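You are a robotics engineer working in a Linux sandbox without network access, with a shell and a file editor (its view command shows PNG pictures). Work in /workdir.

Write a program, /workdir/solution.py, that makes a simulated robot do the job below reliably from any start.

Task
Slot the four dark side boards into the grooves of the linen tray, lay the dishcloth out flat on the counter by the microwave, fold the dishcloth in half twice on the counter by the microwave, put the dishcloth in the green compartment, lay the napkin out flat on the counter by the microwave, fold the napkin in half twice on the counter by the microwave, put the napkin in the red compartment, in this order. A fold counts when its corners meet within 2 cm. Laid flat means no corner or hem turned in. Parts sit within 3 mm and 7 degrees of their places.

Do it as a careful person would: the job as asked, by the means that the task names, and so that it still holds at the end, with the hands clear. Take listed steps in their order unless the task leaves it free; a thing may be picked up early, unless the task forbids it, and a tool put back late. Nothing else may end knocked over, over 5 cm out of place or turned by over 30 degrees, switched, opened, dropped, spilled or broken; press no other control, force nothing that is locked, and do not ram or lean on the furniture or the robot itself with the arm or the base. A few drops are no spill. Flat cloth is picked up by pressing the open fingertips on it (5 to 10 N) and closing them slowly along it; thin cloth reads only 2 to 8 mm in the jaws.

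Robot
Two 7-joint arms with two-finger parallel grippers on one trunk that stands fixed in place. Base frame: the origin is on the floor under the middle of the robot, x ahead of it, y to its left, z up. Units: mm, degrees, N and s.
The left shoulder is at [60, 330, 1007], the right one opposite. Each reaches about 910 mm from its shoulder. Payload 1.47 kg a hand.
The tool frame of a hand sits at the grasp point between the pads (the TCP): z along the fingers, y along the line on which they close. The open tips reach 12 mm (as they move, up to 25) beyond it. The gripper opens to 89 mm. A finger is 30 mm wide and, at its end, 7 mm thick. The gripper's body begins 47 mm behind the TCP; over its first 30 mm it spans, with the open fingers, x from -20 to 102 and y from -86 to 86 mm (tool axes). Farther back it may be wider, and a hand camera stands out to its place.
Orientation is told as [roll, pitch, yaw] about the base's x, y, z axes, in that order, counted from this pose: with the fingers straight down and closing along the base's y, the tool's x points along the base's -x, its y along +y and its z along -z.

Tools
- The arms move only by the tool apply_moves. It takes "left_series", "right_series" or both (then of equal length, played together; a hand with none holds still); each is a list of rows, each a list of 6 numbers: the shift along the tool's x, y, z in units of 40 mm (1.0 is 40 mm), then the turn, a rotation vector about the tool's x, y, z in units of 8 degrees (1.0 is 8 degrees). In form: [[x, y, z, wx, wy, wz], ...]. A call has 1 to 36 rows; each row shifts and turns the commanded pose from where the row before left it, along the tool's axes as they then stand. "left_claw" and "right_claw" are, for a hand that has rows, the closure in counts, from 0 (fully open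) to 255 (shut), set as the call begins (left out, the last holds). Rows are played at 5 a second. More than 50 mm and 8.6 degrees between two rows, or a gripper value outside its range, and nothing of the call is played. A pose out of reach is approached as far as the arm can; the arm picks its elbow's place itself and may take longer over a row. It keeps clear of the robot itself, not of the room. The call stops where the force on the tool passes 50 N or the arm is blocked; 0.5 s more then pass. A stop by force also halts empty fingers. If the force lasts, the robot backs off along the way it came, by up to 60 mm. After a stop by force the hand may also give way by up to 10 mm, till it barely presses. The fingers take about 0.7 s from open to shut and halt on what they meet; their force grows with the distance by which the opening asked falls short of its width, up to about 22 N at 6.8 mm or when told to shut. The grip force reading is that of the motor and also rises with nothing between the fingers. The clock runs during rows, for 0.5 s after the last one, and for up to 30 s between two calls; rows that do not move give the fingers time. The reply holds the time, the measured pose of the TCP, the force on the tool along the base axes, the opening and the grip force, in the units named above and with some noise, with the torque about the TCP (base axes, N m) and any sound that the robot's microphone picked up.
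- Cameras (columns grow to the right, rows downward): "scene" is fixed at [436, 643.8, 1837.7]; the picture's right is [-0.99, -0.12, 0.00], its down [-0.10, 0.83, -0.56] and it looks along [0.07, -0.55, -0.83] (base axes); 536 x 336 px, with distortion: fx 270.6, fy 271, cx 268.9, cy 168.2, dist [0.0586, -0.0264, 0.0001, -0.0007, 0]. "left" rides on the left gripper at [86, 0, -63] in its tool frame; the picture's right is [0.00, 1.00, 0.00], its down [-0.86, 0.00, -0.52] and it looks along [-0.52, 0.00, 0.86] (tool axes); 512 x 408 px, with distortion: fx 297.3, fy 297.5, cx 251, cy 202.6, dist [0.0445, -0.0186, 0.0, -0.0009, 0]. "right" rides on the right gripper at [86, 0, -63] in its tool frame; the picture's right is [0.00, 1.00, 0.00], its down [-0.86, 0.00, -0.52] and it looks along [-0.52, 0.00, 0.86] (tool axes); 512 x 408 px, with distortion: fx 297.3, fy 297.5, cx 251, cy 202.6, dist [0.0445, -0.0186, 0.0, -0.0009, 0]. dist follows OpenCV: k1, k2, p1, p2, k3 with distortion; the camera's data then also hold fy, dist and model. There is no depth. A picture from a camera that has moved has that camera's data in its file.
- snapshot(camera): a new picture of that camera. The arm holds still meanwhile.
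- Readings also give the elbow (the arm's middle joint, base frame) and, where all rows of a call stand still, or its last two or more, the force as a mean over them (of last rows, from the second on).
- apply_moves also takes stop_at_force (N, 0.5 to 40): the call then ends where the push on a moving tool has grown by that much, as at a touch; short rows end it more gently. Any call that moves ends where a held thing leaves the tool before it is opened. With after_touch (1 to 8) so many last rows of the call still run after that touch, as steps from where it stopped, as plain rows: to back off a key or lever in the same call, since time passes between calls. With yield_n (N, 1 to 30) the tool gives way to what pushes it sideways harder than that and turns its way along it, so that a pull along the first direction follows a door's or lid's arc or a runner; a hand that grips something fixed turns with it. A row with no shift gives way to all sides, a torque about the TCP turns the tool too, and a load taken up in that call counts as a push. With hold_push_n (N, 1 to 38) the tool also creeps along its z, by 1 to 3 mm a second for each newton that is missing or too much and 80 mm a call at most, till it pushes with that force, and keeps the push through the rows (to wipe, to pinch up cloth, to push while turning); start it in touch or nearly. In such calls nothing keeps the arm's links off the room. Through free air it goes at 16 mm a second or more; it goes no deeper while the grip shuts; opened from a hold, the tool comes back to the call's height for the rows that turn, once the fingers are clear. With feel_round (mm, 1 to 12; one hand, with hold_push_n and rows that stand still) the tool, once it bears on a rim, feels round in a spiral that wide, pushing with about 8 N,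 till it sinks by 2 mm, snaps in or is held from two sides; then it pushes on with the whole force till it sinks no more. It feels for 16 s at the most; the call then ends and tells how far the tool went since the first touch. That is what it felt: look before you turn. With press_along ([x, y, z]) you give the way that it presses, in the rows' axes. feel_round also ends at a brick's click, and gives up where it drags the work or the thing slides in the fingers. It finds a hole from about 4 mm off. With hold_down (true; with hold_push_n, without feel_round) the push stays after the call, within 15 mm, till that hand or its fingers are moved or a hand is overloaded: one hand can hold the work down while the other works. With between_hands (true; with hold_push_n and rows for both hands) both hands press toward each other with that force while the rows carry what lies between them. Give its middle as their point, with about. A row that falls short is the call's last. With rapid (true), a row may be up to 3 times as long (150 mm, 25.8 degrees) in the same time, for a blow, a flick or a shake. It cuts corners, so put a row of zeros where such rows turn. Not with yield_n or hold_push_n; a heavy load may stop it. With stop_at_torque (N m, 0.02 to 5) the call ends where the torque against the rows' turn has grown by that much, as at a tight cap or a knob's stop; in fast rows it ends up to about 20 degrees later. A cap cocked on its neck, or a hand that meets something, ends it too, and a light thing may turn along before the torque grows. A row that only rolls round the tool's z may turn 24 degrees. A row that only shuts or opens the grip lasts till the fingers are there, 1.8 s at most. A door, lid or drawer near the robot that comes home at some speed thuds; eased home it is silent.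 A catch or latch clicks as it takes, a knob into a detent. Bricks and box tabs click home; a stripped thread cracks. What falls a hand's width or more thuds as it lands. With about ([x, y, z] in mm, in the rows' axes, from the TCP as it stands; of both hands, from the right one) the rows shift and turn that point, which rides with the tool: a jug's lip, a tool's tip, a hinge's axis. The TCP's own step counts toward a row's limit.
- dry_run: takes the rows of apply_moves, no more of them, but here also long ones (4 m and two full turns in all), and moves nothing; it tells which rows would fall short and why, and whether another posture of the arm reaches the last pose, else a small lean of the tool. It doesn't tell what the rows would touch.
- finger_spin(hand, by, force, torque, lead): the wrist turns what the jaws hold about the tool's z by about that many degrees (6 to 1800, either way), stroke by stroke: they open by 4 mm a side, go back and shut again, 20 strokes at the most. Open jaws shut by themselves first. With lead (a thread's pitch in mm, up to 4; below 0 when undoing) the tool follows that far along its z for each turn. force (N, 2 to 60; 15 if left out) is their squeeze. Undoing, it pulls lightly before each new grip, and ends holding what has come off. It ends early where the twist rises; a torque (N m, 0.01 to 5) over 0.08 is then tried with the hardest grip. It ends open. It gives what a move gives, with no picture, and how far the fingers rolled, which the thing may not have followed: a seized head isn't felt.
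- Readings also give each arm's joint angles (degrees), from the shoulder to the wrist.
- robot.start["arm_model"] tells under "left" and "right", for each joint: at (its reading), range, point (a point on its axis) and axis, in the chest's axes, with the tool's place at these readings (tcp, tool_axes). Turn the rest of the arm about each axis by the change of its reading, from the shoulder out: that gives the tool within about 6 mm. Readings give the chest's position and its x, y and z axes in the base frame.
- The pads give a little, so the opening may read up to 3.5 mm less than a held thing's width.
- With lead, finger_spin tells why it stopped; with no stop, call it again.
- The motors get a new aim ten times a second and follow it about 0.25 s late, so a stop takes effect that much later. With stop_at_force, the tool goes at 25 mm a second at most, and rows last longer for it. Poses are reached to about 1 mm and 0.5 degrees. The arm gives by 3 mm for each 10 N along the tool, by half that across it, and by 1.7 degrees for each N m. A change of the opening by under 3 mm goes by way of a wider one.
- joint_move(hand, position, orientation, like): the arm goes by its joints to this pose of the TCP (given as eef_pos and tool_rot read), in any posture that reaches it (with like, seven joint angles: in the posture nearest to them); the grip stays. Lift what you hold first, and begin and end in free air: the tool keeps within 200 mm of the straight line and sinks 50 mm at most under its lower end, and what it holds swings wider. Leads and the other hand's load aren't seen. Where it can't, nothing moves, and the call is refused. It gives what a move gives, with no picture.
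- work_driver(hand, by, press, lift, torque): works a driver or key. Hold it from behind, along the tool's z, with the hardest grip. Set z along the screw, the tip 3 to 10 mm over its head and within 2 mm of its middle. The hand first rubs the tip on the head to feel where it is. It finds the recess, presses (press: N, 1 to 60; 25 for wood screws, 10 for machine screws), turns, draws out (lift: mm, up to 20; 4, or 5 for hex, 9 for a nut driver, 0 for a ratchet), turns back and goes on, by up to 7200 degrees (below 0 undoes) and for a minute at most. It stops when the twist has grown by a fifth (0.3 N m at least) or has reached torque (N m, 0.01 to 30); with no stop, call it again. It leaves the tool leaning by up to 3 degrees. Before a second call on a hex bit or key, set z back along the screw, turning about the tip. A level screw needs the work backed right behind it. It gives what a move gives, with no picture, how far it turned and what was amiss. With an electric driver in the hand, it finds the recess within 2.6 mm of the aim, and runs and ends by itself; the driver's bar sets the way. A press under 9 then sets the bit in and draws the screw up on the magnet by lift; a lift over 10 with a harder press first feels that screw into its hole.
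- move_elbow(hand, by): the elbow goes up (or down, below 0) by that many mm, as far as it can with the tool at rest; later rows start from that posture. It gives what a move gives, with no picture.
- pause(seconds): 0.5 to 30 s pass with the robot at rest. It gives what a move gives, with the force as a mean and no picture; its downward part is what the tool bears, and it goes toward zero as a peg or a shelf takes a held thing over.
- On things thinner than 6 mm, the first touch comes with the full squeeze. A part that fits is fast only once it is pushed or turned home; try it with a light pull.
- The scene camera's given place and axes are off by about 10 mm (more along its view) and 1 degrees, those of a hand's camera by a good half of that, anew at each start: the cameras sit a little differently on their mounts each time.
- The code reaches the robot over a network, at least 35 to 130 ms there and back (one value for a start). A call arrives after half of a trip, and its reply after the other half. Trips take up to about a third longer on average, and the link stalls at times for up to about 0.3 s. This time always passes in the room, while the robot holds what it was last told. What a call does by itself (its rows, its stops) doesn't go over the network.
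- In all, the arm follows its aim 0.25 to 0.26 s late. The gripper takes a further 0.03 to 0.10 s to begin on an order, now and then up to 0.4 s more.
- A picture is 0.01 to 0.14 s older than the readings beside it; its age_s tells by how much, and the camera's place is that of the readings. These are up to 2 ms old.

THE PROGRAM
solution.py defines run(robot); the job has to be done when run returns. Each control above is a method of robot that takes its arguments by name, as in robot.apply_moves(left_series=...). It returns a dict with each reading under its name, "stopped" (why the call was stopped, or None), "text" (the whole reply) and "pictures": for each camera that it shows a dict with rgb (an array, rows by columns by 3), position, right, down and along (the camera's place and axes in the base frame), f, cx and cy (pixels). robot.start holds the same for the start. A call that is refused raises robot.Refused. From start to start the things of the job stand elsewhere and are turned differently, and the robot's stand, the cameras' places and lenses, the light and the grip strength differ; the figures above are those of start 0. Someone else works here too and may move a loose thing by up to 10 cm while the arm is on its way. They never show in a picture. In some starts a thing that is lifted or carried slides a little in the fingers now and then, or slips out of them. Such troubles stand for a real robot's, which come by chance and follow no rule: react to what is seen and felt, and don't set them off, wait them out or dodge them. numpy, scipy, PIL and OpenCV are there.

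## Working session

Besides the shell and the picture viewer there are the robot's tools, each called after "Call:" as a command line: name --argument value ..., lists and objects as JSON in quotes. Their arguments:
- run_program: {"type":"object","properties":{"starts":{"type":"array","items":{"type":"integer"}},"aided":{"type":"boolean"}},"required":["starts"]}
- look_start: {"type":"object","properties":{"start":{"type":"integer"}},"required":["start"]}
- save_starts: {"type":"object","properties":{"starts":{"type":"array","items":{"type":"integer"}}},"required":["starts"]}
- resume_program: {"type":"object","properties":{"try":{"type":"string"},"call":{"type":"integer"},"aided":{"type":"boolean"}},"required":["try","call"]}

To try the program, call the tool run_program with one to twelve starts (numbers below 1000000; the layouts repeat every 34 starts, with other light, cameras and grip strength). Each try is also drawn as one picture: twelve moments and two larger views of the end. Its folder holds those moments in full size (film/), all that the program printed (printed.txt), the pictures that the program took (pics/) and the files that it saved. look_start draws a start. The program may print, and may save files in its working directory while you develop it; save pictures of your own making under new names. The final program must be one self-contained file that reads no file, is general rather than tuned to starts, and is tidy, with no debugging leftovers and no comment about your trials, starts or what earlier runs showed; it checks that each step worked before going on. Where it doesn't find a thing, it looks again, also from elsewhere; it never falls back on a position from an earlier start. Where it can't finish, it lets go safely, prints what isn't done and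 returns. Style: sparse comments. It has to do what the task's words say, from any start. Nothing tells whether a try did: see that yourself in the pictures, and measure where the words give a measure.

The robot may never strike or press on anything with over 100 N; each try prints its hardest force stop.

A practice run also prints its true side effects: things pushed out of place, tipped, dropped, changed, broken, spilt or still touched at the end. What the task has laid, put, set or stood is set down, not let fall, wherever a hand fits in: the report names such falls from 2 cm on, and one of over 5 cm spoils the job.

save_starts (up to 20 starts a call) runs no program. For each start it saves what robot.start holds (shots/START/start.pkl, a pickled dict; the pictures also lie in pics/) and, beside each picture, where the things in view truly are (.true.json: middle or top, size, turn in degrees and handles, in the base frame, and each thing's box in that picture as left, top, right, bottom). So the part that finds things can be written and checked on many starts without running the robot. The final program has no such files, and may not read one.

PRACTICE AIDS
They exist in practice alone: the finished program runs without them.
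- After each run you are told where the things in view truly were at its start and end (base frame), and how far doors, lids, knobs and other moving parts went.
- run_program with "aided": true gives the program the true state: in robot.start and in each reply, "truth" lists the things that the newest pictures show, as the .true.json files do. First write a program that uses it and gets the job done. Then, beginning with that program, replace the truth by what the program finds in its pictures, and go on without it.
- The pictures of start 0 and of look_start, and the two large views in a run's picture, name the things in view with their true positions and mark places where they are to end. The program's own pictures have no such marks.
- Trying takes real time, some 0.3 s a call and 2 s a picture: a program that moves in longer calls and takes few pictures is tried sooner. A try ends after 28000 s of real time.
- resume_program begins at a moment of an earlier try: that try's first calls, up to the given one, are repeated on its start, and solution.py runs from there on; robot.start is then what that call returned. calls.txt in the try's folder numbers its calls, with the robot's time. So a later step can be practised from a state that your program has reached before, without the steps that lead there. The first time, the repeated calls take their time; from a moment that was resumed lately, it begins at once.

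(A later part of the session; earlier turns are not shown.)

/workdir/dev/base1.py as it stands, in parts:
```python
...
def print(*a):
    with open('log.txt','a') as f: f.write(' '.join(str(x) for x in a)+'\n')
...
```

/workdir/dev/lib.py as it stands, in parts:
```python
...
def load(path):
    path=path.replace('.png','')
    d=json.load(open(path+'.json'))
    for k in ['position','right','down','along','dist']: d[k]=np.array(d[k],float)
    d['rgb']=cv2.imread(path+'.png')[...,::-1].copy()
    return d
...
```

```bash
cd /workdir && cat parts/d_clothsee.py parts/f_survey.py parts/b_tray.py; cat dev/dbg.py dev/mk.sh dev/res.sh dev/var.sh dev/lg.sh dev/t_e10.py dev/t_cloth.py
```

```text
def disc(radius):
    return cv2.getStructuringElement(cv2.MORPH_ELLIPSE, (2 * radius + 1, 2 * radius + 1))


def cross(a, b):
    return a[..., 0] * b[..., 1] - a[..., 1] * b[..., 0]


class Corner:
    """A point of a cloth's outline, with the hems that leave it and how much it looks like a true corner."""

    def __init__(self, outline, index):
        self.index = index
        lines, self.runs = [], []
        for way in (1, -1):
            hem = outline[(index + way * np.arange(5, 400)) % len(outline)]
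            middle = hem[:22].mean(0)
            along = np.linalg.svd(hem[:22] - middle)[2][0]
            along *= np.sign(along @ (middle - outline[index]))
            stray = np.abs(cross(along, hem - middle)) - 0.1 * np.arange(len(hem))
            lines.append((middle, along))
            self.runs.append(5 + np.argmax(stray > 1.5))
        (a, self.ahead), (b, self.behind) = lines
        self.angle = (bearing(self.behind) - bearing(self.ahead)) % 360
        self.inward = heading(bearing(self.ahead) + self.angle / 2)
        slant = cross(self.ahead, self.behind)
        self.xy = a + self.ahead * cross(b - a, self.behind) / slant if slant > 0.5 else outline[index]
        self.blunt = np.linalg.norm(outline - self.xy, axis=1).min()
        self.score = (np.exp(-((self.angle - 88) / 22) ** 2 - (self.blunt / 5) ** 2)
                      * np.sqrt(np.prod(np.minimum(self.runs, 70)) / 70 ** 2))

    def hems(self):
        """The ways of its two hems, counter-clockwise along the outline first."""
        return [heading(bearing(self.inward) + turn) for turn in (-45, 45)]


class Outline:
    """A cloth's silhouette on the counter, counter-clockwise in steps of about a millimetre."""

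    def __init__(self, points, whole):
        self.points, self.whole = points, whole
        self.polygon = points.astype(np.float32)
        moments = cv2.moments(self.polygon)
        self.area = moments["m00"]
        self.centre = np.array([moments["m10"], moments["m01"]]) / self.area
        ahead, behind = np.roll(points, -16, 0) - points, np.roll(points, 16, 0) - points
        angle = (bearing(behind.T) - bearing(ahead.T)) % 360
        tips = np.flatnonzero((angle < 150) & (angle == ndimage.minimum_filter1d(angle, 25, mode="wrap")))
        self.corners = sorted((Corner(points, i) for i in tips), key=lambda corner: -corner.score)

    def hem(self, first, second):
        """How much the outline from one corner to the next looks like one whole side of the cloth."""
        count = (second.index - first.index) % len(self.points)
        steps = np.diff(np.roll(self.points, -first.index, 0)[5:max(count - 5, 40):12], axis=0)
        kink = np.abs(nearest(np.diff(bearing(steps.T)), 0)).max()
        return np.exp(-((count - CLOTH_SIDE + 8) / 28) ** 2 - (kink / 60) ** 4)

    def frame(self):
        """The corners of the smallest rectangle around it, counter-clockwise."""
        box = cv2.boxPoints(cv2.minAreaRect(self.polygon)).astype(float)
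        return box[np.argsort(bearing((box - self.centre).T))]

    def tips(self, body=(1, 0)):
        """The outermost point toward each corner of its frame, beginning with the side opposite body."""
        box = self.frame()
        box = np.roll(box, -np.argmin((box + np.roll(box, -1, 0)) @ body), 0)
        ways = [unit(box[i] - box[i - 1]) + unit(box[i] - box[i - 3]) for i in range(4)]
        return np.array([self.points[np.argmax(self.points @ way)] for way in ways])

    def flat(self):
        tips = self.tips()
        sides = np.linalg.norm(tips - np.roll(tips, 1, 0), axis=1)
        diagonals = np.linalg.norm(tips[:2] - tips[2:], axis=1) / np.sqrt(2)
        dent = max(cv2.pointPolygonTest(tips.astype(np.float32), tuple(point), True) for point in self.points)
        if self.area > 60000: log("  flat?", sides, diagonals, dent)  #D
        return min(*sides, *diagonals) > CLOTH_SIDE - 12 and dent < 6

    def depth(self, xy):
        return cv2.pointPolygonTest(self.polygon, (float(xy[0]), float(xy[1])), True)


def cloth_outlines(view, colour, grid, z):
    """Patches of the cloth's colour with its white stripes filled in, the largest first."""
    red, blue = view.tints()
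    dye = np.minimum(-0.2 - red, -0.08 - blue) if colour == "green" else np.minimum(red - 0.5, blue + 0.25)
    dye[view.rgb.max(2) < 30] = -1
    mask = (view.sample(dye, grid, z, -1) > 0).astype(np.uint8)
    mask = cv2.morphologyEx(cv2.morphologyEx(mask, cv2.MORPH_OPEN, disc(1)), cv2.MORPH_CLOSE, disc(9))
    outlines = []
    for contour in cv2.findContours(mask, cv2.RETR_EXTERNAL, cv2.CHAIN_APPROX_NONE)[0]:
        if cv2.contourArea(contour) < 2000:
            continue
        points = ndimage.gaussian_filter1d(grid[contour[:, 0, 1], contour[:, 0, 0]], 1, axis=0, mode="wrap")
        if cross(points, np.roll(points, -1, 0)).sum() < 0:
            points = points[::-1]
        walked = np.r_[0, np.cumsum(np.linalg.norm(np.diff(points, axis=0), axis=1))]
        points = np.array([np.interp(np.arange(walked[-1]), walked, axis) for axis in points.T]).T
        pixels = view.project(np.c_[points, np.full(len(points), z)])
        outlines.append(Outline(points, (pixels > 3).all() and (pixels < np.array(red.shape[::-1]) - 4).all()))
    return sorted(outlines, key=lambda outline: -outline.area)


class Workplace:
    """The arms, and what has been measured of the tray and the counter."""

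    def __init__(self, robot):
        self.arms = Arms(robot)
        self.tray = None
        self.counter = None

    def rest_pose(self, hand):
        shoulder = self.arms.shoulder[hand]
        return pose(shoulder[:2] + [400, 30 * SIDE[hand]], shoulder[2] + 170, 180 * SIDE[hand])

    def survey(self):
        """Find the tray, and calibrate each hand's camera on its marks."""
        arms = self.arms
        for camera in ("scene", "left", "right"):
            marks = locate_marks(View(arms.robot.start["pictures"][camera]))
            if marks is not None:
                self.tray = Tray.from_marks(marks)
        arms.move({hand: self.rest_pose(hand) for hand in HANDS})
        if self.tray is None:
            self.tray = Tray.from_marks(self.search_tray("right"))
        self.calibrate("left")
        arms.move({"left": self.rest_pose("left")})
        self.calibrate("right")
        self.counter = self.tray.z - TRAY_FLOOR

    def search_tray(self, hand):
        arms = self.arms
        for x, y in itertools.product((450, 520), (180, 300, 60)):
            place = arms.shoulder[hand] + [x, -y * SIDE[hand], 260]
            arms.move({hand: arms.reaching(hand, pose(place, place[2], 180 * SIDE[hand], (20, 0)))})
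            marks = locate_marks(arms.look(hand))
            if marks is not None:
                return marks
        raise Failure("the linen tray was not found")

    def calibrate(self, hand):
        arms = self.arms
        stations = [(400, 180, 30, 0.0, -0.2), (330, 100, 15, 0.0, 0.05), (330, 150, 10, 0.3, -0.2),
                    (200, 180, 25, 0.0, -0.05), (320, 200, 0, -0.3, -0.25), (330, 255, 15, 0.0, 0.05)]
        for _ in range(3):
            sightings = []
            for distance, yaw, lean, right, down in stations:
                middle = np.r_[self.tray.xy, self.tray.z]
                lean = lean * arms.outward(hand, middle)
                arms.move({hand: arms.viewpoint(hand, middle, distance, yaw * SIDE[hand], lean, right, down)}, rest=1)
                sightings += self.tray.sightings(arms.look(hand))
            if len(sightings) >= 8:
                tray, mount, misfit = fit_tray(sightings, self.tray, np.zeros(6), True)
                log("calib", hand, len(sightings), tray.xy, tray.z, tray.yaw, mount, misfit)  #D
                if misfit < 0.5:
                    self.tray, arms.mount[hand] = tray, mount
                    return
            self.tray = Tray.from_marks(self.search_tray(hand))
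        raise Failure("the %s camera could not be calibrated" % hand)

    def relocate_tray(self, hand):
        arms, tray = self.arms, self.tray
        for shift in (0, 0, 40, -40):
            target = np.r_[tray.place(0, shift), tray.z]
            above = arms.viewpoint(hand, target, 260, 180 * SIDE[hand] + tray.yaw, 20 * heading(tray.yaw))
            arms.move({hand: above}, step=45, turn=14, rest=1)
            sightings = tray.sightings(arms.look(hand))
            if len(sightings) == 2:
                self.tray = fit_tray(sightings, tray, arms.mount[hand], False)[0]
                log("tray", self.tray.xy, self.tray.yaw)  #D
                return
            tray = Tray.from_marks(self.search_tray(hand))
            tray.z = self.tray.z
        raise Failure("the linen tray was lost")

    def tray_offset(self, view):
        """How far the marks in this picture lie from where they are expected; None if unseen."""
        gaps = []
        for _, colour, outline in self.tray.sightings(view):
            rim = view.on_level(outline, self.tray.z) - self.tray.mark(colour)
            gaps.append(np.linalg.lstsq(np.c_[2 * rim, np.ones(len(rim))], (rim ** 2).sum(1), rcond=None)[0][:2])
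        return np.mean(gaps, axis=0) if gaps else None


def sharp_edge(view, points, normals, reach):
    """Slide pixels along their normals to where the colour is halfway between its two sides."""
    offsets = np.linspace(-reach, reach, 21)
    taps = (points[:, None] + offsets[:, None] * normals[:, None]).astype(np.float32)
    profile = cv2.remap(view.rgb.astype(np.float32), taps, None, cv2.INTER_LINEAR)
    inner, outer = profile[:, :2].mean(1, keepdims=True), profile[:, -2:].mean(1, keepdims=True)
    share = ((profile - inner) * (outer - inner)).sum(2) / (((outer - inner) ** 2).sum(2) + 1e-6)
    beyond = np.clip(2 * share - 0.5, 0, 1).sum(1)
    return points + normals * ((len(offsets) / 2 - beyond) * (offsets[1] - offsets[0]))[:, None]


def disc_outlines(view):
    """Outlines of the round green and red marks that lie on light wood."""
    red, blue = view.tints()
    wood = (red > 0.05) & (red < 0.55) & (blue < -0.18)
    found = {"green": [], "red": []}
    for colour, level in (("green", -0.12 - red), ("red", red - 0.66), ("red", red - 0.42)):
        fine = cv2.resize(level, None, fx=3, fy=3, interpolation=cv2.INTER_LINEAR) > 0
        for contour in cv2.findContours(fine.astype(np.uint8), cv2.RETR_LIST, cv2.CHAIN_APPROX_NONE)[0]:
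            if len(contour) < 40:
                continue
            outline = (contour[:, 0] - 1) / 3.0
            centre, size, angle = cv2.fitEllipse(outline.astype(np.float32))
            if not min(size) > max(3, 0.3 * max(size)):
                continue
            frame = np.array([heading(angle), heading(angle + 90)])
            roundness = np.abs(np.linalg.norm(2 * (outline - centre) @ frame.T / size, axis=1) - 1).max()
            spokes = heading(np.arange(0, 360, 10)).T * size / 2 @ frame
            ring = np.rint(centre + spokes * (1.05 + 7 / min(size))).astype(int)
            inside = (ring >= 0).all() and (ring < red.shape[::-1]).all()
            if roundness < 0.02 + 3 / min(size) and inside and wood[ring[:, 1], ring[:, 0]].mean() > 0.7:
                normals = spokes / np.linalg.norm(spokes, axis=1, keepdims=True)
                found[colour].append(sharp_edge(view, centre + spokes, normals, min(4, min(size) / 3)))
    return found


def locate_marks(view):
    """Rough places of the two marks from one picture, by their known size and spacing."""
    found = disc_outlines(view)
    for outlines in itertools.product(found["green"], found["red"]):
        rims = [view.on_level(outline, view.origin[2] - 1) - view.origin[:2] for outline in outlines]
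        circles = [cv2.minEnclosingCircle((1000 * rim).astype(np.float32)) for rim in rims]
        centres = np.array([centre for centre, _ in circles]) / 1000
        drop = DISC_GAP / np.linalg.norm(centres[1] - centres[0])
        if all(abs(radius / 1000 * drop / DISC_RADIUS - 1) < 0.25 for _, radius in circles):
            return view.origin + drop * np.c_[centres, [-1, -1]]
    return None


class Tray:
    """The tray's frame: midway between the marks, y toward the red one, z on its floor."""

    def __init__(self, x, y, z, yaw):
        self.xy, self.z, self.yaw = np.array([x, y]), z, yaw

    @classmethod
    def from_marks(cls, marks):
        return cls(*marks.mean(0), bearing(marks[1] - marks[0]) - 90)

    def place(self, x, y):
        return self.xy + x * heading(self.yaw) + y * heading(self.yaw + 90)

    def mark(self, colour):
        return self.place(0, DISC_GAP / 2 * (1 if colour == "red" else -1))

    def sightings(self, view, within=45):
        """The marks that the picture shows about where they are expected."""
        seen = {}
        for colour, outlines in disc_outlines(view).items():
            for outline in outlines:
                rim = view.on_level(outline, self.z)
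                radius = np.linalg.norm(rim - rim.mean(0), axis=1).mean()
                if np.linalg.norm(rim.mean(0) - self.mark(colour)) < within and abs(radius - DISC_RADIUS) < 8:
                    seen[colour] = (view.picture, colour, outline)
        return list(seen.values())


def fit_tray(sightings, tray, mount, free_mount):
    """Fit the tray, and with free_mount the camera's mount and the tray's height, to the marks' outlines."""
    def unpack(v):
        return Tray(v[0], v[1], v[5] if free_mount else tray.z, v[2]), (v[6:] if free_mount else mount)

    def misfit(v):
        guess, seat = unpack(v)
        errors = [seat * [0.1, 0.1, 0.1, 1, 1, 1]]
        for picture, colour, outline in sightings:
            rim = View(picture, seat).on_level(outline, guess.z)
            errors.append(np.linalg.norm(rim - guess.mark(colour), axis=1) - v[3 + (colour == "red")])
        return np.concatenate(errors)

    first = [*tray.xy, tray.yaw, DISC_RADIUS, DISC_RADIUS] + ([tray.z, *mount] if free_mount else [])
    fit = least_squares(misfit, first)
    return (*unpack(fit.x), np.sqrt(np.mean(fit.fun[6:] ** 2)))


import time as _time, pickle as _pickle
_T0=_time.time(); _S={'tiles':[],'calls':0}
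def log(*a):
    with open('log.txt','a') as f: f.write(' '.join(str(np.round(x,1).tolist()) if isinstance(x,np.ndarray) else (f'{x:.2f}' if isinstance(x,float) else str(x)) for x in a)+'\n')
def say(a,h,tag=''):
    l=a.reading
    log(tag,h[0],'t',l['clock'],'rt',round(_time.time()-_T0),a.measured(h),'F',l[h+'_force'],'w',l[h+'_grip_width'],l[h+'_gripper_force'],'q',[round(x) for x in l[h+'_joint angles']])
def which(robot):
    p=robot.start['pictures']['scene']['position'][0]
    T={0:436,1:427.6,2:1085.6,4:776.3,6:1123.1,9:685.9,16:1131.3,21:944.0,24:1114.7,26:1128.9,27:476.8,31:317.7}
    return min(T,key=lambda k:abs(T[k]-p))
def run(robot):
    import traceback
    try: trial(robot)
    except Exception: log(traceback.format_exc()[-600:])
def dbg_look(a,cam):
    r=a.robot.snapshot(camera=cam); v=View(r['pictures'][cam],a.mount[cam]); _S['view']=v; _S['truth']=r.get('truth',[]); _S['t']=r.get('clock',a.reading['clock'])
    return v
def true_cloth(colour):
    for t in _S['truth']:
        if t['name']==('dishcloth' if colour=='green' else 'napkin'): return t
def gaps(t):
    c=np.array(t['own_corners']); d=np.linalg.norm(c[:,None]-c,axis=2)
    if d.max()<90: return 'GAP4 %d'%d.max()
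    s=np.sort(d[np.triu_indices(4,1)])
    return 'GAP2 %d %d'%(s[0],s[1]) if s[1]<70 and s[2]>200 else ''
def tile(c,outs,marks=(),grid=None,z=2):
    g=(c.grid if grid is None else grid)[::-1,::-1]; v=_S['view']; im=v.sample(v.rgb,g,c.place.counter+z).copy()
    e0=g[1,0]-g[0,0]; e1=g[0,1]-g[0,0]
    px=lambda p:(int(round((p[:2]-g[0,0])@e1/(e1@e1))),int(round((p[:2]-g[0,0])@e0/(e0@e0))))
    for q in outs:
        for k in q.corners[:5]:
            if k.score>0.03: cv2.line(im,px(k.xy),px(k.xy+20*k.inward),(0,255,255),2); cv2.putText(im,'%d'%(100*k.score),px(k.xy-14*k.inward),0,0.6,(0,0,255),2)
    t=true_cloth(c.colour)
    for k in (t['own_corners'] if t else []): cv2.circle(im,px(np.array(k)),4,(255,255,0),-1)
    for m in marks: cv2.drawMarker(im,px(np.array(m)),(255,0,255),0,14,2)
    _S['tiles'].append(im); _S['px']=px; flush()
def flush(): cv2.imwrite('tile%02d.jpg'%len(_S['tiles']),_S['tiles'][-1][...,::-1])
def note(c,o):
    t=true_cloth(c.colour); tile(c,[o])
    log('see#%d'%len(_S['tiles']),'t',_S['t'],round(o.area),*((np.array(t['own_corners']).astype(int).tolist(),t['lies_open'],int(t['top_z']),gaps(t)) if t else ()))
def did(name,worth,details):
    log('  do',name,float(worth),[getattr(d,'xy',np.array(d)).round().tolist() for d in details])
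    im=_S['tiles'][-1]
    cv2.putText(im,name+' '+' '.join(str(int(d)) for d in details if np.isscalar(d)),(5,25),0,0.9,(255,0,255),2)
    for d in details:
        if hasattr(d,'xy'): cv2.circle(im,_S['px'](d.xy),14,(255,0,255),2)
    flush()
def mid(c,h,p,gap):
    t=true_cloth(c.colour)
    log('  mid',h[0],p.round(),np.round(gap),[[int(x) for x in k] for k in t['own_corners'] if np.linalg.norm(k[:2]-p)<60] if t else '')
def final(c):
    w=c.place; a=w.arms; T=w.tray
    a.move({'left':a.viewpoint('left',np.r_[T.mark(c.colour),T.z],330,150,(15,-10))},rest=1); a.look('left')
    tile(c,[],grid=level_grid(T.mark(c.colour),T.yaw,np.arange(-150,150,.5),np.arange(-125,125,.5)),z=20); t=true_cloth(c.colour)
    if t: log('final#%d'%len(_S['tiles']),'t',_S['t'],(np.array(t['centre'][:2])-T.mark(c.colour)).round(),np.array(t['own_corners']).astype(int).tolist(),t['lies_open'],int(t['top_z']),gaps(t))
def peek(c,tag):
    if not _S.get('peek'): return
    c.arms.look('left'); t=true_cloth(c.colour); log(' ',tag,t and np.array(t['own_corners']).astype(int).tolist(),[(c.arms.width(h),c.arms.force(h).round().tolist()) for h in HANDS])
#!/bin/bash
# mk.sh tailfile
cd /workdir; cat parts/[a-y]_*.py dev/dbg.py > dev/sol.py; cat dev/sol.py "$1" > solution.py; python3 -m py_compile solution.py
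#!/bin/bash
# res.sh tail rundir : build with the calibration of that run inlined
cd /workdir; python3 - "$2" > /tmp/cal.py <<'P'
import pickle,sys
m,T=pickle.load(open('runs/'+sys.argv[1]+'/cal.pkl','rb'))
print('''def resumed(robot):
    w=Workplace(robot); w.arms.mount={h:np.array(v) for h,v in %r.items()}; w.tray=Tray(%f,%f,%f,%f); w.counter=w.tray.z-16
    _pickle.dump((w.arms.mount,vars(w.tray)),open('cal.pkl','wb'))
    return w
_Arms=Arms
class Arms(_Arms):
    def __init__(s,robot):
        robot.start.setdefault('pictures',{})
        for h in HANDS: robot.start['pictures'][h]=robot.snapshot(camera=h)['pictures'][h]
        robot.start.setdefault('arm_model',{h:{'point':[[60,330*SIDE[h],0]]} for h in HANDS})
        _Arms.__init__(s,robot)
'''%({h:v.tolist() for h,v in m.items()},*T['xy'],T['z'],T['yaw']))
P
cat /tmp/cal.py "$1" > /tmp/tail.py; dev/mk.sh /tmp/tail.py
#!/bin/bash
cd /workdir; (cat $1; echo "V=$3") > /tmp/var.py; dev/res.sh /tmp/var.py $2
#!/bin/bash
# lg.sh start [width]
cat $(ls -d /workdir/runs/*_start$1* | grep -E "_start$1(\$|[^0-9])" | tail -1)/log.txt | sed -E 's/ rt [0-9]+ \[[^]]*\]//; s/ q \[.*//; s/  +/ /g' | cut -c1-${2:-150}
def trial(robot):
    _S['peek']=1; w=resumed(robot); c=Linen(w,'green'); c.folds(c.see()); final(c)
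def trial(robot):
    w=Workplace(robot); a=w.arms; w.survey()
    _pickle.dump((a.mount,vars(w.tray)),open('cal.pkl','wb'))
    for colour in ('green','red'):
        c=Linen(w,colour); c.put_away(); final(c)
```

```bash
cd /workdir && sed -n '/^class Pinch/,/^def run/p' runs/024_start0/solution.py | head -260; cat parts/g_boards.py parts/c_boardsee.py
```

```text
class Pinch:
    """A hand's hold on a hem, beside the point tip: inward is square to that hem and across runs along it."""

    STUB = 30.0

    def __init__(self, hand, tip, inward, across, inset=18.0):
        self.hand, self.tip, self.inward, self.across, self.inset = hand, tip, inward, across, inset
        self.yaw = None

    def place(self):
        return self.tip + self.STUB * self.inward + self.inset * self.across

    def wind(self, arms, twist, goal, liked=200):
        """Choose the wrist's turn so that it can twist on the way to goal; returns how awkward that is."""
        def awkward(yaw):
            ends = SIDE[self.hand] * np.array([yaw - bearing(arms.outward(self.hand, self.place())),
                                               yaw + twist - bearing(arms.outward(self.hand, goal))])
            return abs(ends.mean() - liked) + 20 * max(np.abs(ends - 180).max() - 160, 0)

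        self.yaw = min(bearing(self.inward) + np.arange(-630, 631, 180), key=awkward)
        return awkward(self.yaw)


class Fingers:
    """Works on cloth with poses that give the fingertips' place, and their rise over the counter."""

    PRESS = 7.0

    def __init__(self, place):
        self.arms, self.counter = place.arms, place.counter

    def tcp(self, hand, tips, way=None):
        p = upright = shifted(tips, z=self.counter + TIP)
        for _ in range(3):
            p = np.r_[upright[:4], self.arms.reaching(hand, np.r_[p[:4], tips[4:]], way)[4:]]
            frame = axes(p)
            p = shifted(p, -TIP * frame[:2, 2], 15 * abs(frame[2, 0]) - TIP * (1 + frame[2, 2]))
        return p

    def move(self, paths, **options):
        return self.arms.move({hand: [self.tcp(hand, p) for p in np.atleast_2d(path)] for hand, path in paths.items()},
                              **options)

    def leaning(self, hand, tips, axis):
        """The pose within reach, leaning only along the given bearing."""
        way = heading(nearest(axis, bearing(self.arms.outward(hand, tips)), 180))
        return np.r_[tips[:4], self.tcp(hand, tips, way)[4:]]

    def level(self, hand, tips):
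        return self.leaning(hand, tips, tips[3])

    def pinch(self, pinches, gape=42.0, shut=0.0, tilt=0.0, splay=0.0):
        """Press one fingertip on the cloth, and sweep the hem up to it with the other."""
        arms = self.arms
        starts = {p.hand: self.level(p.hand, pose(p.place() - (gape - shut) / 2 * p.inward, 0, p.yaw,
                                                  tilt * p.inward + splay * p.across)) for p in pinches}
        self.move({hand: [shifted(p, z=110), shifted(p, z=25)] for hand, p in starts.items()}, step=[90, 35], grip=gape)
        self.move({hand: shifted(p, z=tilt / 2 - 0.5) for hand, p in starts.items()}, step=8)
        for opening in np.linspace(gape, shut, 4):
            sweep = (gape - shut) / 8 * (opening < gape)
            arms.move({p.hand: shifted(arms.aim[p.hand], sweep * p.inward,
                                       (0.1 if sweep else 0.3) * (arms.force(p.hand)[2] - self.PRESS))
                       for p in pinches}, grip=opening)
        for hand in starts: say(arms, hand, "shut")  #D
        return all(map(self.holds, starts))

    def holds(self, hand):
        return self.arms.width(hand) > 1

    def let_go(self, hands):
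        arms = self.arms
        arms.grip(hands, OPEN, rest=1)
        arms.move({hand: [shifted(arms.aim[hand], z=z) for z in (30, 110)] for hand in hands}, step=[15, 45])

    def stroke(self, xy, shift):
        """Slide the cloth under the shut fingertips of the left hand."""
        arms = self.arms
        start = self.level("left", pose(xy, 0, nearest(bearing(shift) - 90, 180, 180)))
        self.move({"left": [shifted(start, z=60), shifted(start, z=15), start]}, step=[90, 25, 6], grip=0)
        pressed = shifted(arms.aim["left"], z=0.3 * (arms.force("left")[2] - 4))
        arms.move({"left": [pressed, shifted(pressed, shift), shifted(pressed, shift), shifted(pressed, shift, 50)]},
                  step=[5, 8, 8, 25])


class Linen:
    """Flattens, folds and stows one cloth on the counter to the left of the tray."""

    def __init__(self, place, colour):
        self.place, self.arms, self.colour = place, place.arms, colour
        self.fingers = Fingers(place)
        self.table = place.tray
        self.middle = self.table.place(30, 420)
        self.ahead, self.left = heading(self.table.yaw), heading(self.table.yaw + 90)
        self.tried = []
        self.grid = level_grid(self.table.xy, self.table.yaw, np.arange(-200.0, 400), np.arange(200.0, 700))

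    def outlines(self, hand):
        return cloth_outlines(self.arms.look(hand), self.colour, self.grid, self.place.counter + 2)

    def see(self):
        arms = self.arms
        for x, y in ((80, 420), (210, 470), (40, 330), (40, 540), (190, 330)):
            above = arms.viewpoint("left", np.r_[self.table.place(x, y), self.place.counter], 470, 180, (22, 0))
            arms.move({"left": above, "right": self.place.rest_pose("right")}, grip=OPEN, rest=1)
            outline = next(iter(self.outlines("left")), None)
            if outline and outline.whole:
                note(self, outline)  #D
                return outline
        raise Failure("it was not found")

    def spot(self, x, y):
        """A corner of the square where the cloth is to lie; x and y are signs."""
        return self.middle + CLOTH_SIDE / 2 * (x * self.ahead + y * self.left)

    def flatten(self):
        for _ in range(12):
            outline = self.see()
            if outline.flat() and self.in_place(outline):
                return outline
            worth, action, details = max(self.options(outline), key=lambda option: option[0])
            did(action.__name__, worth, details)  #D
            self.tried = self.tried[-4:] + [corner.xy for corner in details if isinstance(corner, Corner)]
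            action(*details)
        raise Failure("it could not be laid flat")

    def in_place(self, outline):
        spots = [self.spot(x, y) for x in (-1, 1) for y in (-1, 1)]
        return all(np.linalg.norm(outline.tips() - spot, axis=1).min() < 45 for spot in spots)

    def options(self, outline):
        def fresh(corner):
            return corner.score * 0.3 ** sum(np.linalg.norm(corner.xy - xy) < 15 for xy in self.tried)

        if outline.area > 0.88 * CLOTH_SIDE ** 2 and self.in_place(outline) and len(outline.corners) >= 4:
            yield 3 * min(map(fresh, outline.corners[:4])), self.smooth, outline.corners[:4]
        for corner in outline.corners:
            out = unit(corner.xy - outline.centre) - 0.7 * corner.inward + (self.middle - outline.centre) / 150
            x, y = np.sign(out @ self.ahead - 0.6), np.sign(out @ self.left)
            gain = (self.spot(x, y) - corner.xy) @ unit(x * self.ahead + y * self.left)
            yield fresh(corner) * np.clip(gain / 90, 0.02, 1) * 0.6, self.drag, (corner, x, y)
        for right, left in itertools.permutations(outline.corners[:5], 2):
            chord = left.xy - right.xy
            if chord @ self.left < 175 or np.linalg.norm(right.xy - self.arms.shoulder["right"][:2]) > 850:
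                continue
            hems = outline.hem(left, right), outline.hem(right, left)
            body = hems[0] - hems[1] if max(hems) > 0.3 else cross(right.inward + left.inward, chord)
            trust = 0.35 + 1.2 * max(hems) if np.linalg.norm(chord) < CLOTH_SIDE + 10 else 0
            yield min(fresh(left), fresh(right)) * trust * (1 if body > 0 else 0.7), self.spread, (left, right, np.sign(body))

    def smooth(self, *corners):
        for corner in corners:
            self.fingers.stroke(corner.xy + 24 * corner.inward, -14 * corner.inward)

    def drag(self, corner, x, y):
        """Draw one corner low over the counter to its place."""
        out = unit(x * self.ahead + y * self.left)
        twist = np.clip(nearest(bearing(-out) - bearing(corner.inward), 0), -130, 130)
        goal = self.spot(x, y) - 33 * out

        def awkward(pinch):
            strain = pinch.wind(self.arms, twist, goal)
            return strain + 8 * np.linalg.norm(self.fingers.level("left", pose(pinch.place(), 0, pinch.yaw))[4:])

        pinch = min((Pinch("left", corner.xy, *hems) for hems in itertools.permutations(corner.hems())), key=awkward)
        if self.fingers.pinch([pinch]):
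            start, end = pose(pinch.place(), 0, pinch.yaw), pose(goal, 14, pinch.yaw + twist)
            rise = min(45, np.linalg.norm(goal - start[:2]) / 4)
            self.fingers.move({"left": [shifted(0.8 * start + 0.2 * end, z=rise), shifted(end, -20 * out, rise / 5), end]},
                              step=30, turn=14)
        self.fingers.let_go(["left"])

    def abreast(self, pinches, half, base, body, stages, splay=0.0):
        """Both hands' waypoints, each a distance from base toward body and a rise, with the held hem taut."""
        left = heading(nearest(bearing(body) + 90, bearing(self.left), 180))
        return {p.hand: [pose(base + along * body + half * SIDE[p.hand] * left, rise,
                              p.yaw + nearest(bearing(body) - bearing(p.inward), 0), -splay * SIDE[p.hand] * left)
                         for along, rise in stages] for p in pinches}

    def spread(self, left, right, sign):
        """Hold one side taut in both hands, let the cloth hang, and lay it down while drawing back."""
        body = sign * self.ahead
        pinches = [Pinch(hand, corner.xy, *corner.hems()[::-int(sign) * SIDE[hand]])
                   for hand, corner in zip(HANDS, (left, right))]
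        for p in pinches:
            p.wind(self.arms, nearest(bearing(body) - bearing(p.inward), 0), self.spot(0, SIDE[p.hand]), 215)
        if self.fingers.pinch(pinches):
            paths = self.abreast(pinches, CLOTH_SIDE / 2 - 21, self.middle, body,
                                 [(80, 290), (142, 280), (142, 270), (128, 245), (62, 210), (-60, 110), (-112, 22)])
            self.fingers.move({p.hand: [pose(p.place(), 80, p.yaw)] + paths[p.hand] for p in pinches},
                              step=[35, 30, 20, 2, 15, 20, 20, 20], turn=8)
        self.fingers.let_go(HANDS)

    def fold(self, outline, body, way, base, layers):
        """Lift by the end opposite body, lay the lower half down from base toward way, and bring the rest back."""
        splay = 12.0 * (layers - 1)
        tips = outline.tips(body)
        hem = tips[0] - tips[1]
        pinches = [Pinch(hand, tip, unit(far - tip), -SIDE[hand] * unit(hem), 18 + 0.3 * splay)
                   for hand, tip, far in zip(HANDS, tips, tips[::-1])]
        half = np.linalg.norm(hem) / 2 - pinches[0].inset
        for p in pinches:
            p.wind(self.arms, nearest(bearing(way) - bearing(p.inward), 0),
                   base + half * SIDE[p.hand] * heading(bearing(way) + 90), 280 if splay else 215)
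        if self.fingers.pinch(pinches, tilt=1.5 * (layers - 1), splay=splay):
            paths = self.abreast(pinches, half, base, way,
                                 [(-5, 280), (-5, 270), (10, 245), (75, 210), (180, 125), (115, 70)], splay)
            self.fingers.move({p.hand: [pose(p.place() + 40 * body, 200, p.yaw, splay * p.across)] + paths[p.hand]
                               for p in pinches}, step=[35, 25, 2, 15, 20, 20, 20], turn=8)
            for stages in ([(62, 42)], [(40, 36), (28, 26)]):
                base, way = self.lower_hem(base, way, np.linalg.norm(hem))
                self.fingers.move(self.abreast(pinches, half, base, way, stages, splay), step=15, rest=1)
        self.fingers.let_go(HANDS)
        return way

    def lower_hem(self, base, way, length):
        """The middle of the lower half's hem and the way from there to the crease, as both hands see them."""
        left, gaps = heading(bearing(way) + 90), {}
        for hand in HANDS:
            expected, out = base + length / 2 * SIDE[hand] * left, 0.5 * SIDE[hand] * left - way
            points = [point for patch in self.outlines(hand) for point in patch.points]
            gap = max(points, key=lambda point: point @ out, default=np.zeros(2)) - expected
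            mid(self, hand, expected + gap, [gap @ way, gap @ left])  #D
            if np.linalg.norm(gap) < 45:
                gaps[hand] = gap
        if len(gaps) == 2:
            way = unit(way + (gaps["right"] - gaps["left"]) @ way / length * left)
        return base + sum(gaps.values()) / max(len(gaps), 1), way

    def stow(self, outline, body):
        """Carry the folded cloth by all four hems, and trail it down into its compartment."""
        tray = self.place.tray
        tips = outline.tips(body)
        across = unit(tips[1] - tips[0])
        pinch = Pinch("left", tips[0], heading(bearing(across) + 90), across, np.linalg.norm(tips[1] - tips[0]) / 2)
        middle = tray.mark(self.colour) - 3 * heading(tray.yaw)
        way = unit(tray.mark(self.colour) - tray.xy)
        twist = nearest(bearing(way) - bearing(pinch.inward), 0)
        pinch.wind(self.arms, twist, middle)
        if self.fingers.pinch([pinch], gape=54, shut=8, tilt=3):
            lift = [pose(pinch.place() + along * pinch.inward, rise, pinch.yaw) for along, rise in ((5, 70), (50, 200))]
            lay = [self.fingers.leaning("left", pose(middle + along * way, TRAY_FLOOR + rise, pinch.yaw + twist), bearing(way))
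                   for along, rise in ((0, 190), (68, 180), (68, 170), (68, 116), (50, 100), (0, 65), (-25, 40), (-35, 34))]
            self.fingers.move({"left": lift + lay}, step=[20, 20, 35, 20, 2, 15, 15, 15, 15, 15], turn=8)
            say(self.arms, "left", "laid")  #D
        self.fingers.let_go(["left"])

    def put_away(self):
        outline = self.flatten()
        way = self.fold(outline, self.ahead, heading(self.table.yaw - 62), self.middle - 5 * self.ahead + 60 * self.left, 1)
        way = self.fold(self.see(), heading(bearing(way) + 90), heading(self.table.yaw + 15), self.middle - 85 * self.ahead - 35 * self.left, 2)
        self.stow(self.see(), way)


import time as _time, pickle as _pickle
_T0=_time.time(); _S={'tiles':[],'calls':0}
def log(*a):
    with open('log.txt','a') as f: f.write(' '.join(str(np.round(x,1).tolist()) if isinstance(x,np.ndarray) else (f'{x:.2f}' if isinstance(x,float) else str(x)) for x in a)+'\n')
def say(a,h,tag=''):
    l=a.reading
    log(tag,h[0],'t',l['clock'],'rt',round(_time.time()-_T0),a.measured(h),'F',l[h+'_force'],'w',l[h+'_grip_width'],l[h+'_gripper_force'],'q',[round(x) for x in l[h+'_joint angles']])


class Joiner:
    """Moves the side boards from the rack into the tray's grooves with the right hand."""

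    HAND = "right"
    LEAN, DIP, CARRY = 20.0, 2.5, 72.0
    GRASP = np.array([6.0, 4.0])

    def __init__(self, place):
        self.place, self.arms = place, place.arms
        self.top = place.counter + BOARD_TOP
        self.depth = TRAY_FLOOR + BOARD_HEIGHT - BOARD_TOP
        self.grasp = self.GRASP.copy()
        self.waiting = []

    def holding(self, middle, yaw, rise=0.0, dip=0.0):
        """The hand's pose with the held board's top edge at middle, raised, and dipped at its near end."""
        ahead = self.grasp[0] - np.radians(dip) * (BOARD_HEIGHT + self.grasp[1])
        return pose(middle + ahead * heading(yaw), self.top + self.grasp[1] + rise, yaw - 180,
                    (self.LEAN + dip) * heading(yaw))

    def has_board(self):
        return 2 < self.arms.width(self.HAND) < 8

    def find_boards(self):
        arms, tray = self.arms, self.place.tray
        for spot in ((0, -290), (90, -330), (0, -420), (140, -150)):
            centre, views = tray.place(*spot), []
            for lean in (-10, 10):
                above = arms.viewpoint(self.HAND, np.r_[centre, self.top], 310, -180, (25, lean))
                arms.move({self.HAND: above}, grip=OPEN, rest=1)
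                views.append(arms.look(self.HAND))
            boards = [(middle, yaw) for middle, yaw in standing_boards(views, centre, self.top)
                      if min(np.linalg.norm(middle - tray.place(x, y)) for x, y, _ in GROOVES) > 15]
            if boards:
                return sorted(boards, key=lambda board: np.linalg.norm(board[0] - tray.xy))
        raise Failure("no side board was found")

    def fetch(self):
        arms, hand = self.arms, self.HAND
        self.grasp = self.GRASP.copy()
        for _ in range(5):
            self.waiting = self.waiting or self.find_boards()
            middle, yaw = self.waiting.pop(0)
            ahead = middle + 15 * heading(yaw)
            arms.move({hand: [self.holding(ahead, yaw, self.CARRY), self.holding(ahead, yaw, 36)]},
                      step=[80, 30], grip=22, rest=1)
            rough = middle  #D
            middle = board_close_up(arms.look(hand), middle, yaw, self.top)
            log("closeup", None if middle is None else middle - rough)  #D
            if middle is not None:
                path = [self.holding(middle, yaw, 29), self.holding(middle, yaw)]
                if not arms.move({hand: path}, step=5, stop_at_force=5):
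                    arms.grip([hand], 0)
                    if self.has_board():
                        now = arms.measured(hand)
                        self.grasp = np.array([(now[:2] - middle) @ heading(yaw), now[2] - self.top])
                        arms.move({hand: [shifted(arms.aim[hand], z=z) for z in (16, self.CARRY)]}, step=[6, 30])
                        if self.has_board():
                            return
                    arms.grip([hand], 22)
            arms.move({hand: shifted(arms.aim[hand], z=60)}, step=30)
            self.waiting = []
        raise Failure("a side board could not be picked up")

    def line_up(self, groove):
        """Measure the groove and the held board in one picture, with the board's end clear of the tray."""
        arms, hand = self.arms, self.HAND
        for _ in range(3):
            tray = self.place.tray
            middle, yaw = tray.place(*groove[:2]), tray.yaw + groove[2]
            beyond = tray.place(groove[0] + 30, groove[1])
            arms.move({hand: self.holding(beyond, yaw, self.CARRY)}, step=45, turn=14, rest=1)
            view = arms.look(hand)
            offset = self.place.tray_offset(view)
            if offset is not None and np.linalg.norm(offset) < 2:
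                now = arms.measured(hand)
                held = board_close_up(view, now[:2] - self.grasp[0] * heading(yaw), yaw, now[2] - self.grasp[1])
                log("offset", offset, "grasp", self.grasp, "inhand", None if held is None else np.array([heading(yaw), heading(yaw + 90)]) @ (now[:2] - held))  #D
                if held is not None:
                    self.grasp[0] = (now[:2] - held) @ heading(yaw)
                    offset += np.clip((now[:2] - held) @ heading(yaw + 90), -1, 1) * heading(yaw + 90)
                return middle + offset, yaw
            self.place.relocate_tray(hand)
        raise Failure("the linen tray keeps moving")

    def slot(self, middle, yaw):
        """Dip the near corner into the groove, slide it to the groove's end, and lower the rest."""
        arms, hand = self.arms, self.HAND
        drop = np.radians(self.DIP) * (BOARD_LENGTH / 2 + self.grasp[0])

        def dipped(along, aside, corner_height):
            return self.holding(middle + along * heading(yaw) + aside * heading(yaw + 90), yaw,
                                self.depth + drop + corner_height, self.DIP)

        for aside in (0, 0.8, -0.8, 1.6, -1.6):
            corner = middle + (3 - BOARD_LENGTH / 2) * heading(yaw) + aside * heading(yaw + 90)
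            arms.aim[hand] = arms.measured(hand)
            arms.move({hand: [dipped(3, aside, 6), dipped(3, aside, 2)]}, step=[25, 4])
            arms.settle(hand, dipped(3, aside, 2), np.r_[corner, self.place.tray.z + 2], 0.45)
            arms.aim[hand] = dipped(3, aside, 2 + arms.measured(hand)[2] - dipped(3, aside, 2)[2])
            arms.move({hand: dipped(3, aside, -4.5)}, step=2, stop_at_force=2.5)
            say(arms, hand, "corner %s" % (arms.measured(hand) - dipped(3, 0, 0)).round(1))  #D
            if arms.measured(hand)[2] < dipped(3, aside, -1.4)[2]:
                break
        else:
            return False
        for along in (-1.5, -3):
            arms.move({hand: dipped(along, aside, -4.5)}, step=2)
            say(arms, hand, "slid %s" % (arms.measured(hand) - dipped(0, 0, 0)).round(1))  #D
            level = self.holding(middle + (along + 1) * heading(yaw) + aside * heading(yaw + 90), yaw)
            arms.move({hand: [dipped(along, aside, -9.3), shifted(level, z=1.5), shifted(level, z=-3)]},
                      step=2, turn=1, stop_at_force=6)
            say(arms, hand, "down %s" % (arms.measured(hand) - level).round(1))  #D
            if arms.measured(hand)[2] < level[2] + 4:
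                return True
        return False

    def release_and_press(self, middle, yaw):
        """Let go, and press on the top edge to feel that the board is home."""
        arms, hand = self.arms, self.HAND
        arms.grip([hand], 18)
        over = pose(middle, self.top + 36, yaw - 180, self.LEAN * heading(yaw))
        arms.move({hand: [shifted(arms.aim[hand], z=34), over]}, step=20)
        arms.move({hand: [over, over, shifted(over, z=-16)]}, step=3, grip=0, stop_at_force=4)
        say(arms, hand, "pressed %.1f" % (arms.measured(hand)[2] - self.top))  #D
        arms.move({hand: shifted(over, z=20)})

    def build(self):
        for groove in GROOVES:
            self.fetch()
            middle, yaw = self.line_up(groove)
            if not self.slot(middle, yaw):
                raise Failure("slot")
            self.release_and_press(middle, yaw)
            self.place.relocate_tray(self.HAND)


def level_grid(centre, yaw, along, across):
    """Level places, rows running along the heading yaw and columns to its left."""
    return centre + along[:, None, None] * heading(yaw) + across[None, :, None] * heading(yaw + 90)


def dark_wood(view):
    red, blue = view.tints()
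    return (red > 0.25) & (red < 0.85) & (red + 0.55 * blue > 0.12) & (blue < -0.08)


def standing_boards(views, centre, z):
    """Top edges of boards: narrow brown stripes that all the views put at the same place at height z."""
    span = np.arange(-260.0, 260.0)
    tops = [(view, view.rgb[..., 0] * dark_wood(view).astype(np.float32)) for view in views]
    shade = np.min([view.sample(top, level_grid(centre, 0, span, span), z) for view, top in tops], axis=0)
    hits = []
    for yaw in np.arange(-90, 90, 1.0):
        taps = (level_grid(-span[0], yaw, span, span)[..., ::-1]).astype(np.float32)
        turned = cv2.blur(cv2.remap(shade, taps, None, cv2.INTER_LINEAR), (3, 1))
        flank = np.maximum(np.roll(turned, 6, 1), np.roll(turned, -6, 1))
        score = cv2.blur(np.clip((turned - flank) / (0.4 * turned + 12), 0, 1), (5, int(BOARD_LENGTH) - 1))
        peaks = np.argwhere((score > 0.45) & (score == cv2.dilate(score, np.ones((61, 15)))))
        hits += [(score[i, j], centre + span[i] * heading(yaw) + span[j] * heading(yaw + 90), yaw) for i, j in peaks]
    boards = []
    for score, middle, yaw in sorted(hits, key=lambda hit: -hit[0]):
        if all(abs((middle - other) @ heading(turn + 90)) > 10 or np.linalg.norm(middle - other) > 120
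               for other, turn in boards):
            boards.append((middle, yaw))
            log("  board", float(score), middle, yaw)  #D
    return boards


def board_close_up(view, middle, yaw, z):
    """Refine a top edge's middle from the half that lies under the camera; None if it isn't there."""
    across, light = np.arange(-12, 12.1, 0.25), np.log(view.rgb.astype(np.float32) + 20)
    half = int(BOARD_THICK / 2 / 0.25)
    stations, offsets = np.array([35.0, 53.0, 71.0]), []
    brown = dark_wood(view).astype(np.float32)
    for station in stations:
        grid = level_grid(middle, yaw, station + np.arange(-9, 9, 0.5), across)
        slope = ndimage.gaussian_filter1d(view.sample(light, grid, z).mean(0), 1.5, axis=0, order=1)
        edge = np.sqrt(np.linalg.norm(slope, axis=1))
        share = ndimage.uniform_filter1d(view.sample(brown, grid, z).mean(0), 2 * half - 6)
        offsets.append(across[np.argmax(np.roll(edge, half) * np.roll(edge, -half) * share * (np.abs(across) < 9))])
    middle = middle + np.median(offsets) * heading(yaw + 90)
    spine = view.sample(brown, level_grid(middle, yaw, np.arange(30.0, 65.0), np.zeros(1)), z)
    if np.diff(np.sort(offsets)).min() > 1 or spine.mean() < 0.8:
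        return None
    along = np.arange(-30, 25, 0.25)
    strip = view.sample(light, level_grid(middle, yaw, BOARD_LENGTH / 2 + along, np.arange(-1.5, 1.6, 0.5)), z)
    strip = ndimage.gaussian_filter1d(strip.mean(1), 1.5, axis=0)
    tint = strip[:, [0, 2]] - strip[:, [1]]
    beyond = np.linalg.norm(tint - np.median(tint[:40], axis=0), axis=1) > 0.13
    change = np.argmax(ndimage.binary_opening(beyond, np.ones(4)))
    if change < 20:
        return None
    edge = np.linalg.norm(np.gradient(strip, axis=0), axis=1)
    return middle + along[change - 8 + np.argmax(edge[change - 8:change + 3])] * heading(yaw)
```

View /workdir/start0/pics/000_scene.png

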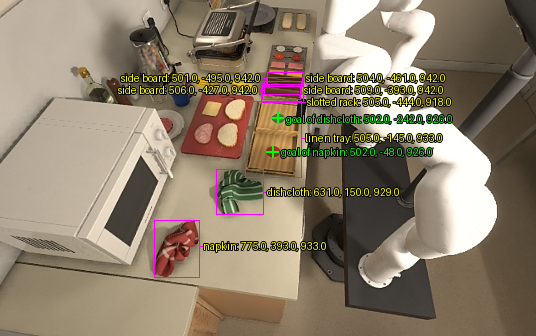

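```bash
cd /workdir && ls shots/0 shots/0/pics; python3 - <<'P'
import json,glob
for f in glob.glob('shots/0/pics/*scene*.true.json'):
    d=json.load(open(f))
    for t in (d if isinstance(d,list) else d.get('things',d)):
        s=json.dumps(t)
        print(s[:700] if any(k in s for k in ('cloth','napkin')) else s[:160])
P
nproc; free -g | head -2; python3 -c "import mujoco" 2>&1; pip list 2>/dev/null | head -40; which gcc g++ cc clang
```

```text
shots/0:
pics
start.pkl

shots/0/pics:
000_left.json
000_left.png
000_left.true.json
000_right.json
000_right.png
000_right.true.json
000_scene.json
000_scene.png
000_scene.true.json
{"name": "side board", "centre": [509.0, -393.0, 942.0], "size": [180.0, 6.0, 54.0], "yaw": -4.0, "tilt": 0, "foot_top_z": [915.0, 969.0], "box": [262, 86, 300,
{"name": "side board", "centre": [506.0, -427.0, 942.0], "size": [180.0, 6.0, 54.0], "yaw": -4.0, "tilt": 0, "foot_top_z": [915.0, 969.0], "box": [264, 81, 301,
{"name": "side board", "centre": [504.0, -461.0, 942.0], "size": [180.0, 6.0, 54.0], "yaw": -4.0, "tilt": 0, "foot_top_z": [915.0, 969.0], "box": [266, 77, 302,
{"name": "side board", "centre": [501.0, -495.0, 942.0], "size": [180.0, 6.0, 54.0], "yaw": -4.0, "tilt": 0, "foot_top_z": [915.0, 969.0], "box": [267, 72, 303,
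{"name": "dishcloth", "centre": [631.0, 150.0, 929.0], "corners": [[650.0, 252.0, 913.0], [591.0, 243.0, 929.0], [532.0, 113.0, 931.0], [687.0, 70.0, 911.0]], "top_z": 985.0, "own_corners": [[591.0, 243.0, 929.0], [699.0, 179.0, 911.0], [693.0, 146.0, 920.0], [516.0, 171.0, 911.0]], "lies_open": 0.26, "box": [216, 169, 263, 214]}
{"name": "counter by the microwave", "top": [630.0, 250.0, 910.0], "size": [500.0, 540.0], "yaw": -90.0}
{"name": "green compartment", "top": [502.0, -242.0, 926.0], "size": [186.0, 184.0], "yaw": -90.0}
{"name": "napkin", "centre": [775.0, 393.0, 933.0], "corners": [[838.0, 426.0, 914.0], [783.0, 490.0, 911.0], [712.0, 366.0, 920.0], [751.0, 288.0, 913.0]], "top_z": 988.0, "own_corners": [[786.0, 369.0, 911.0], [751.0, 288.0, 913.0], [796.0, 324.0, 911.0], [776.0, 477.0, 911.0]], "lies_open": 0.2, "box": [154, 220, 199, 277]}
{"name": "red compartment", "top": [502.0, -48.0, 926.0], "size": [186.0, 184.0], "yaw": -90.0}
{"name": "linen tray", "centre": [505.0, -145.0, 933.0], "size": [406.0, 204.0, 46.0], "yaw": -90.0, "tilt": 0, "foot_top_z": [910.0, 956.0], "box": [245, 101, 
{"name": "slotted rack", "centre": [505.0, -444.0, 918.0], "size": [124.0, 196.0, 16.0], "yaw": -94.0, "tilt": 0, "foot_top_z": [910.0, 926.0], "box": [261, 84,
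2
               total        used        free      shared  buff/cache   available
Mem:               3           0           3           0           0           3which: no gcc in (/usr/local/sbin:/usr/local/bin:/usr/sbin:/usr/bin:/sbin:/bin)
which: no g++ in (/usr/local/sbin:/usr/local/bin:/usr/sbin:/usr/bin:/sbin:/bin)
which: no cc in (/usr/local/sbin:/usr/local/bin:/usr/sbin:/usr/bin:/sbin:/bin)
which: no clang in (/usr/local/sbin:/usr/local/bin:/usr/sbin:/usr/bin:/sbin:/bin)
```

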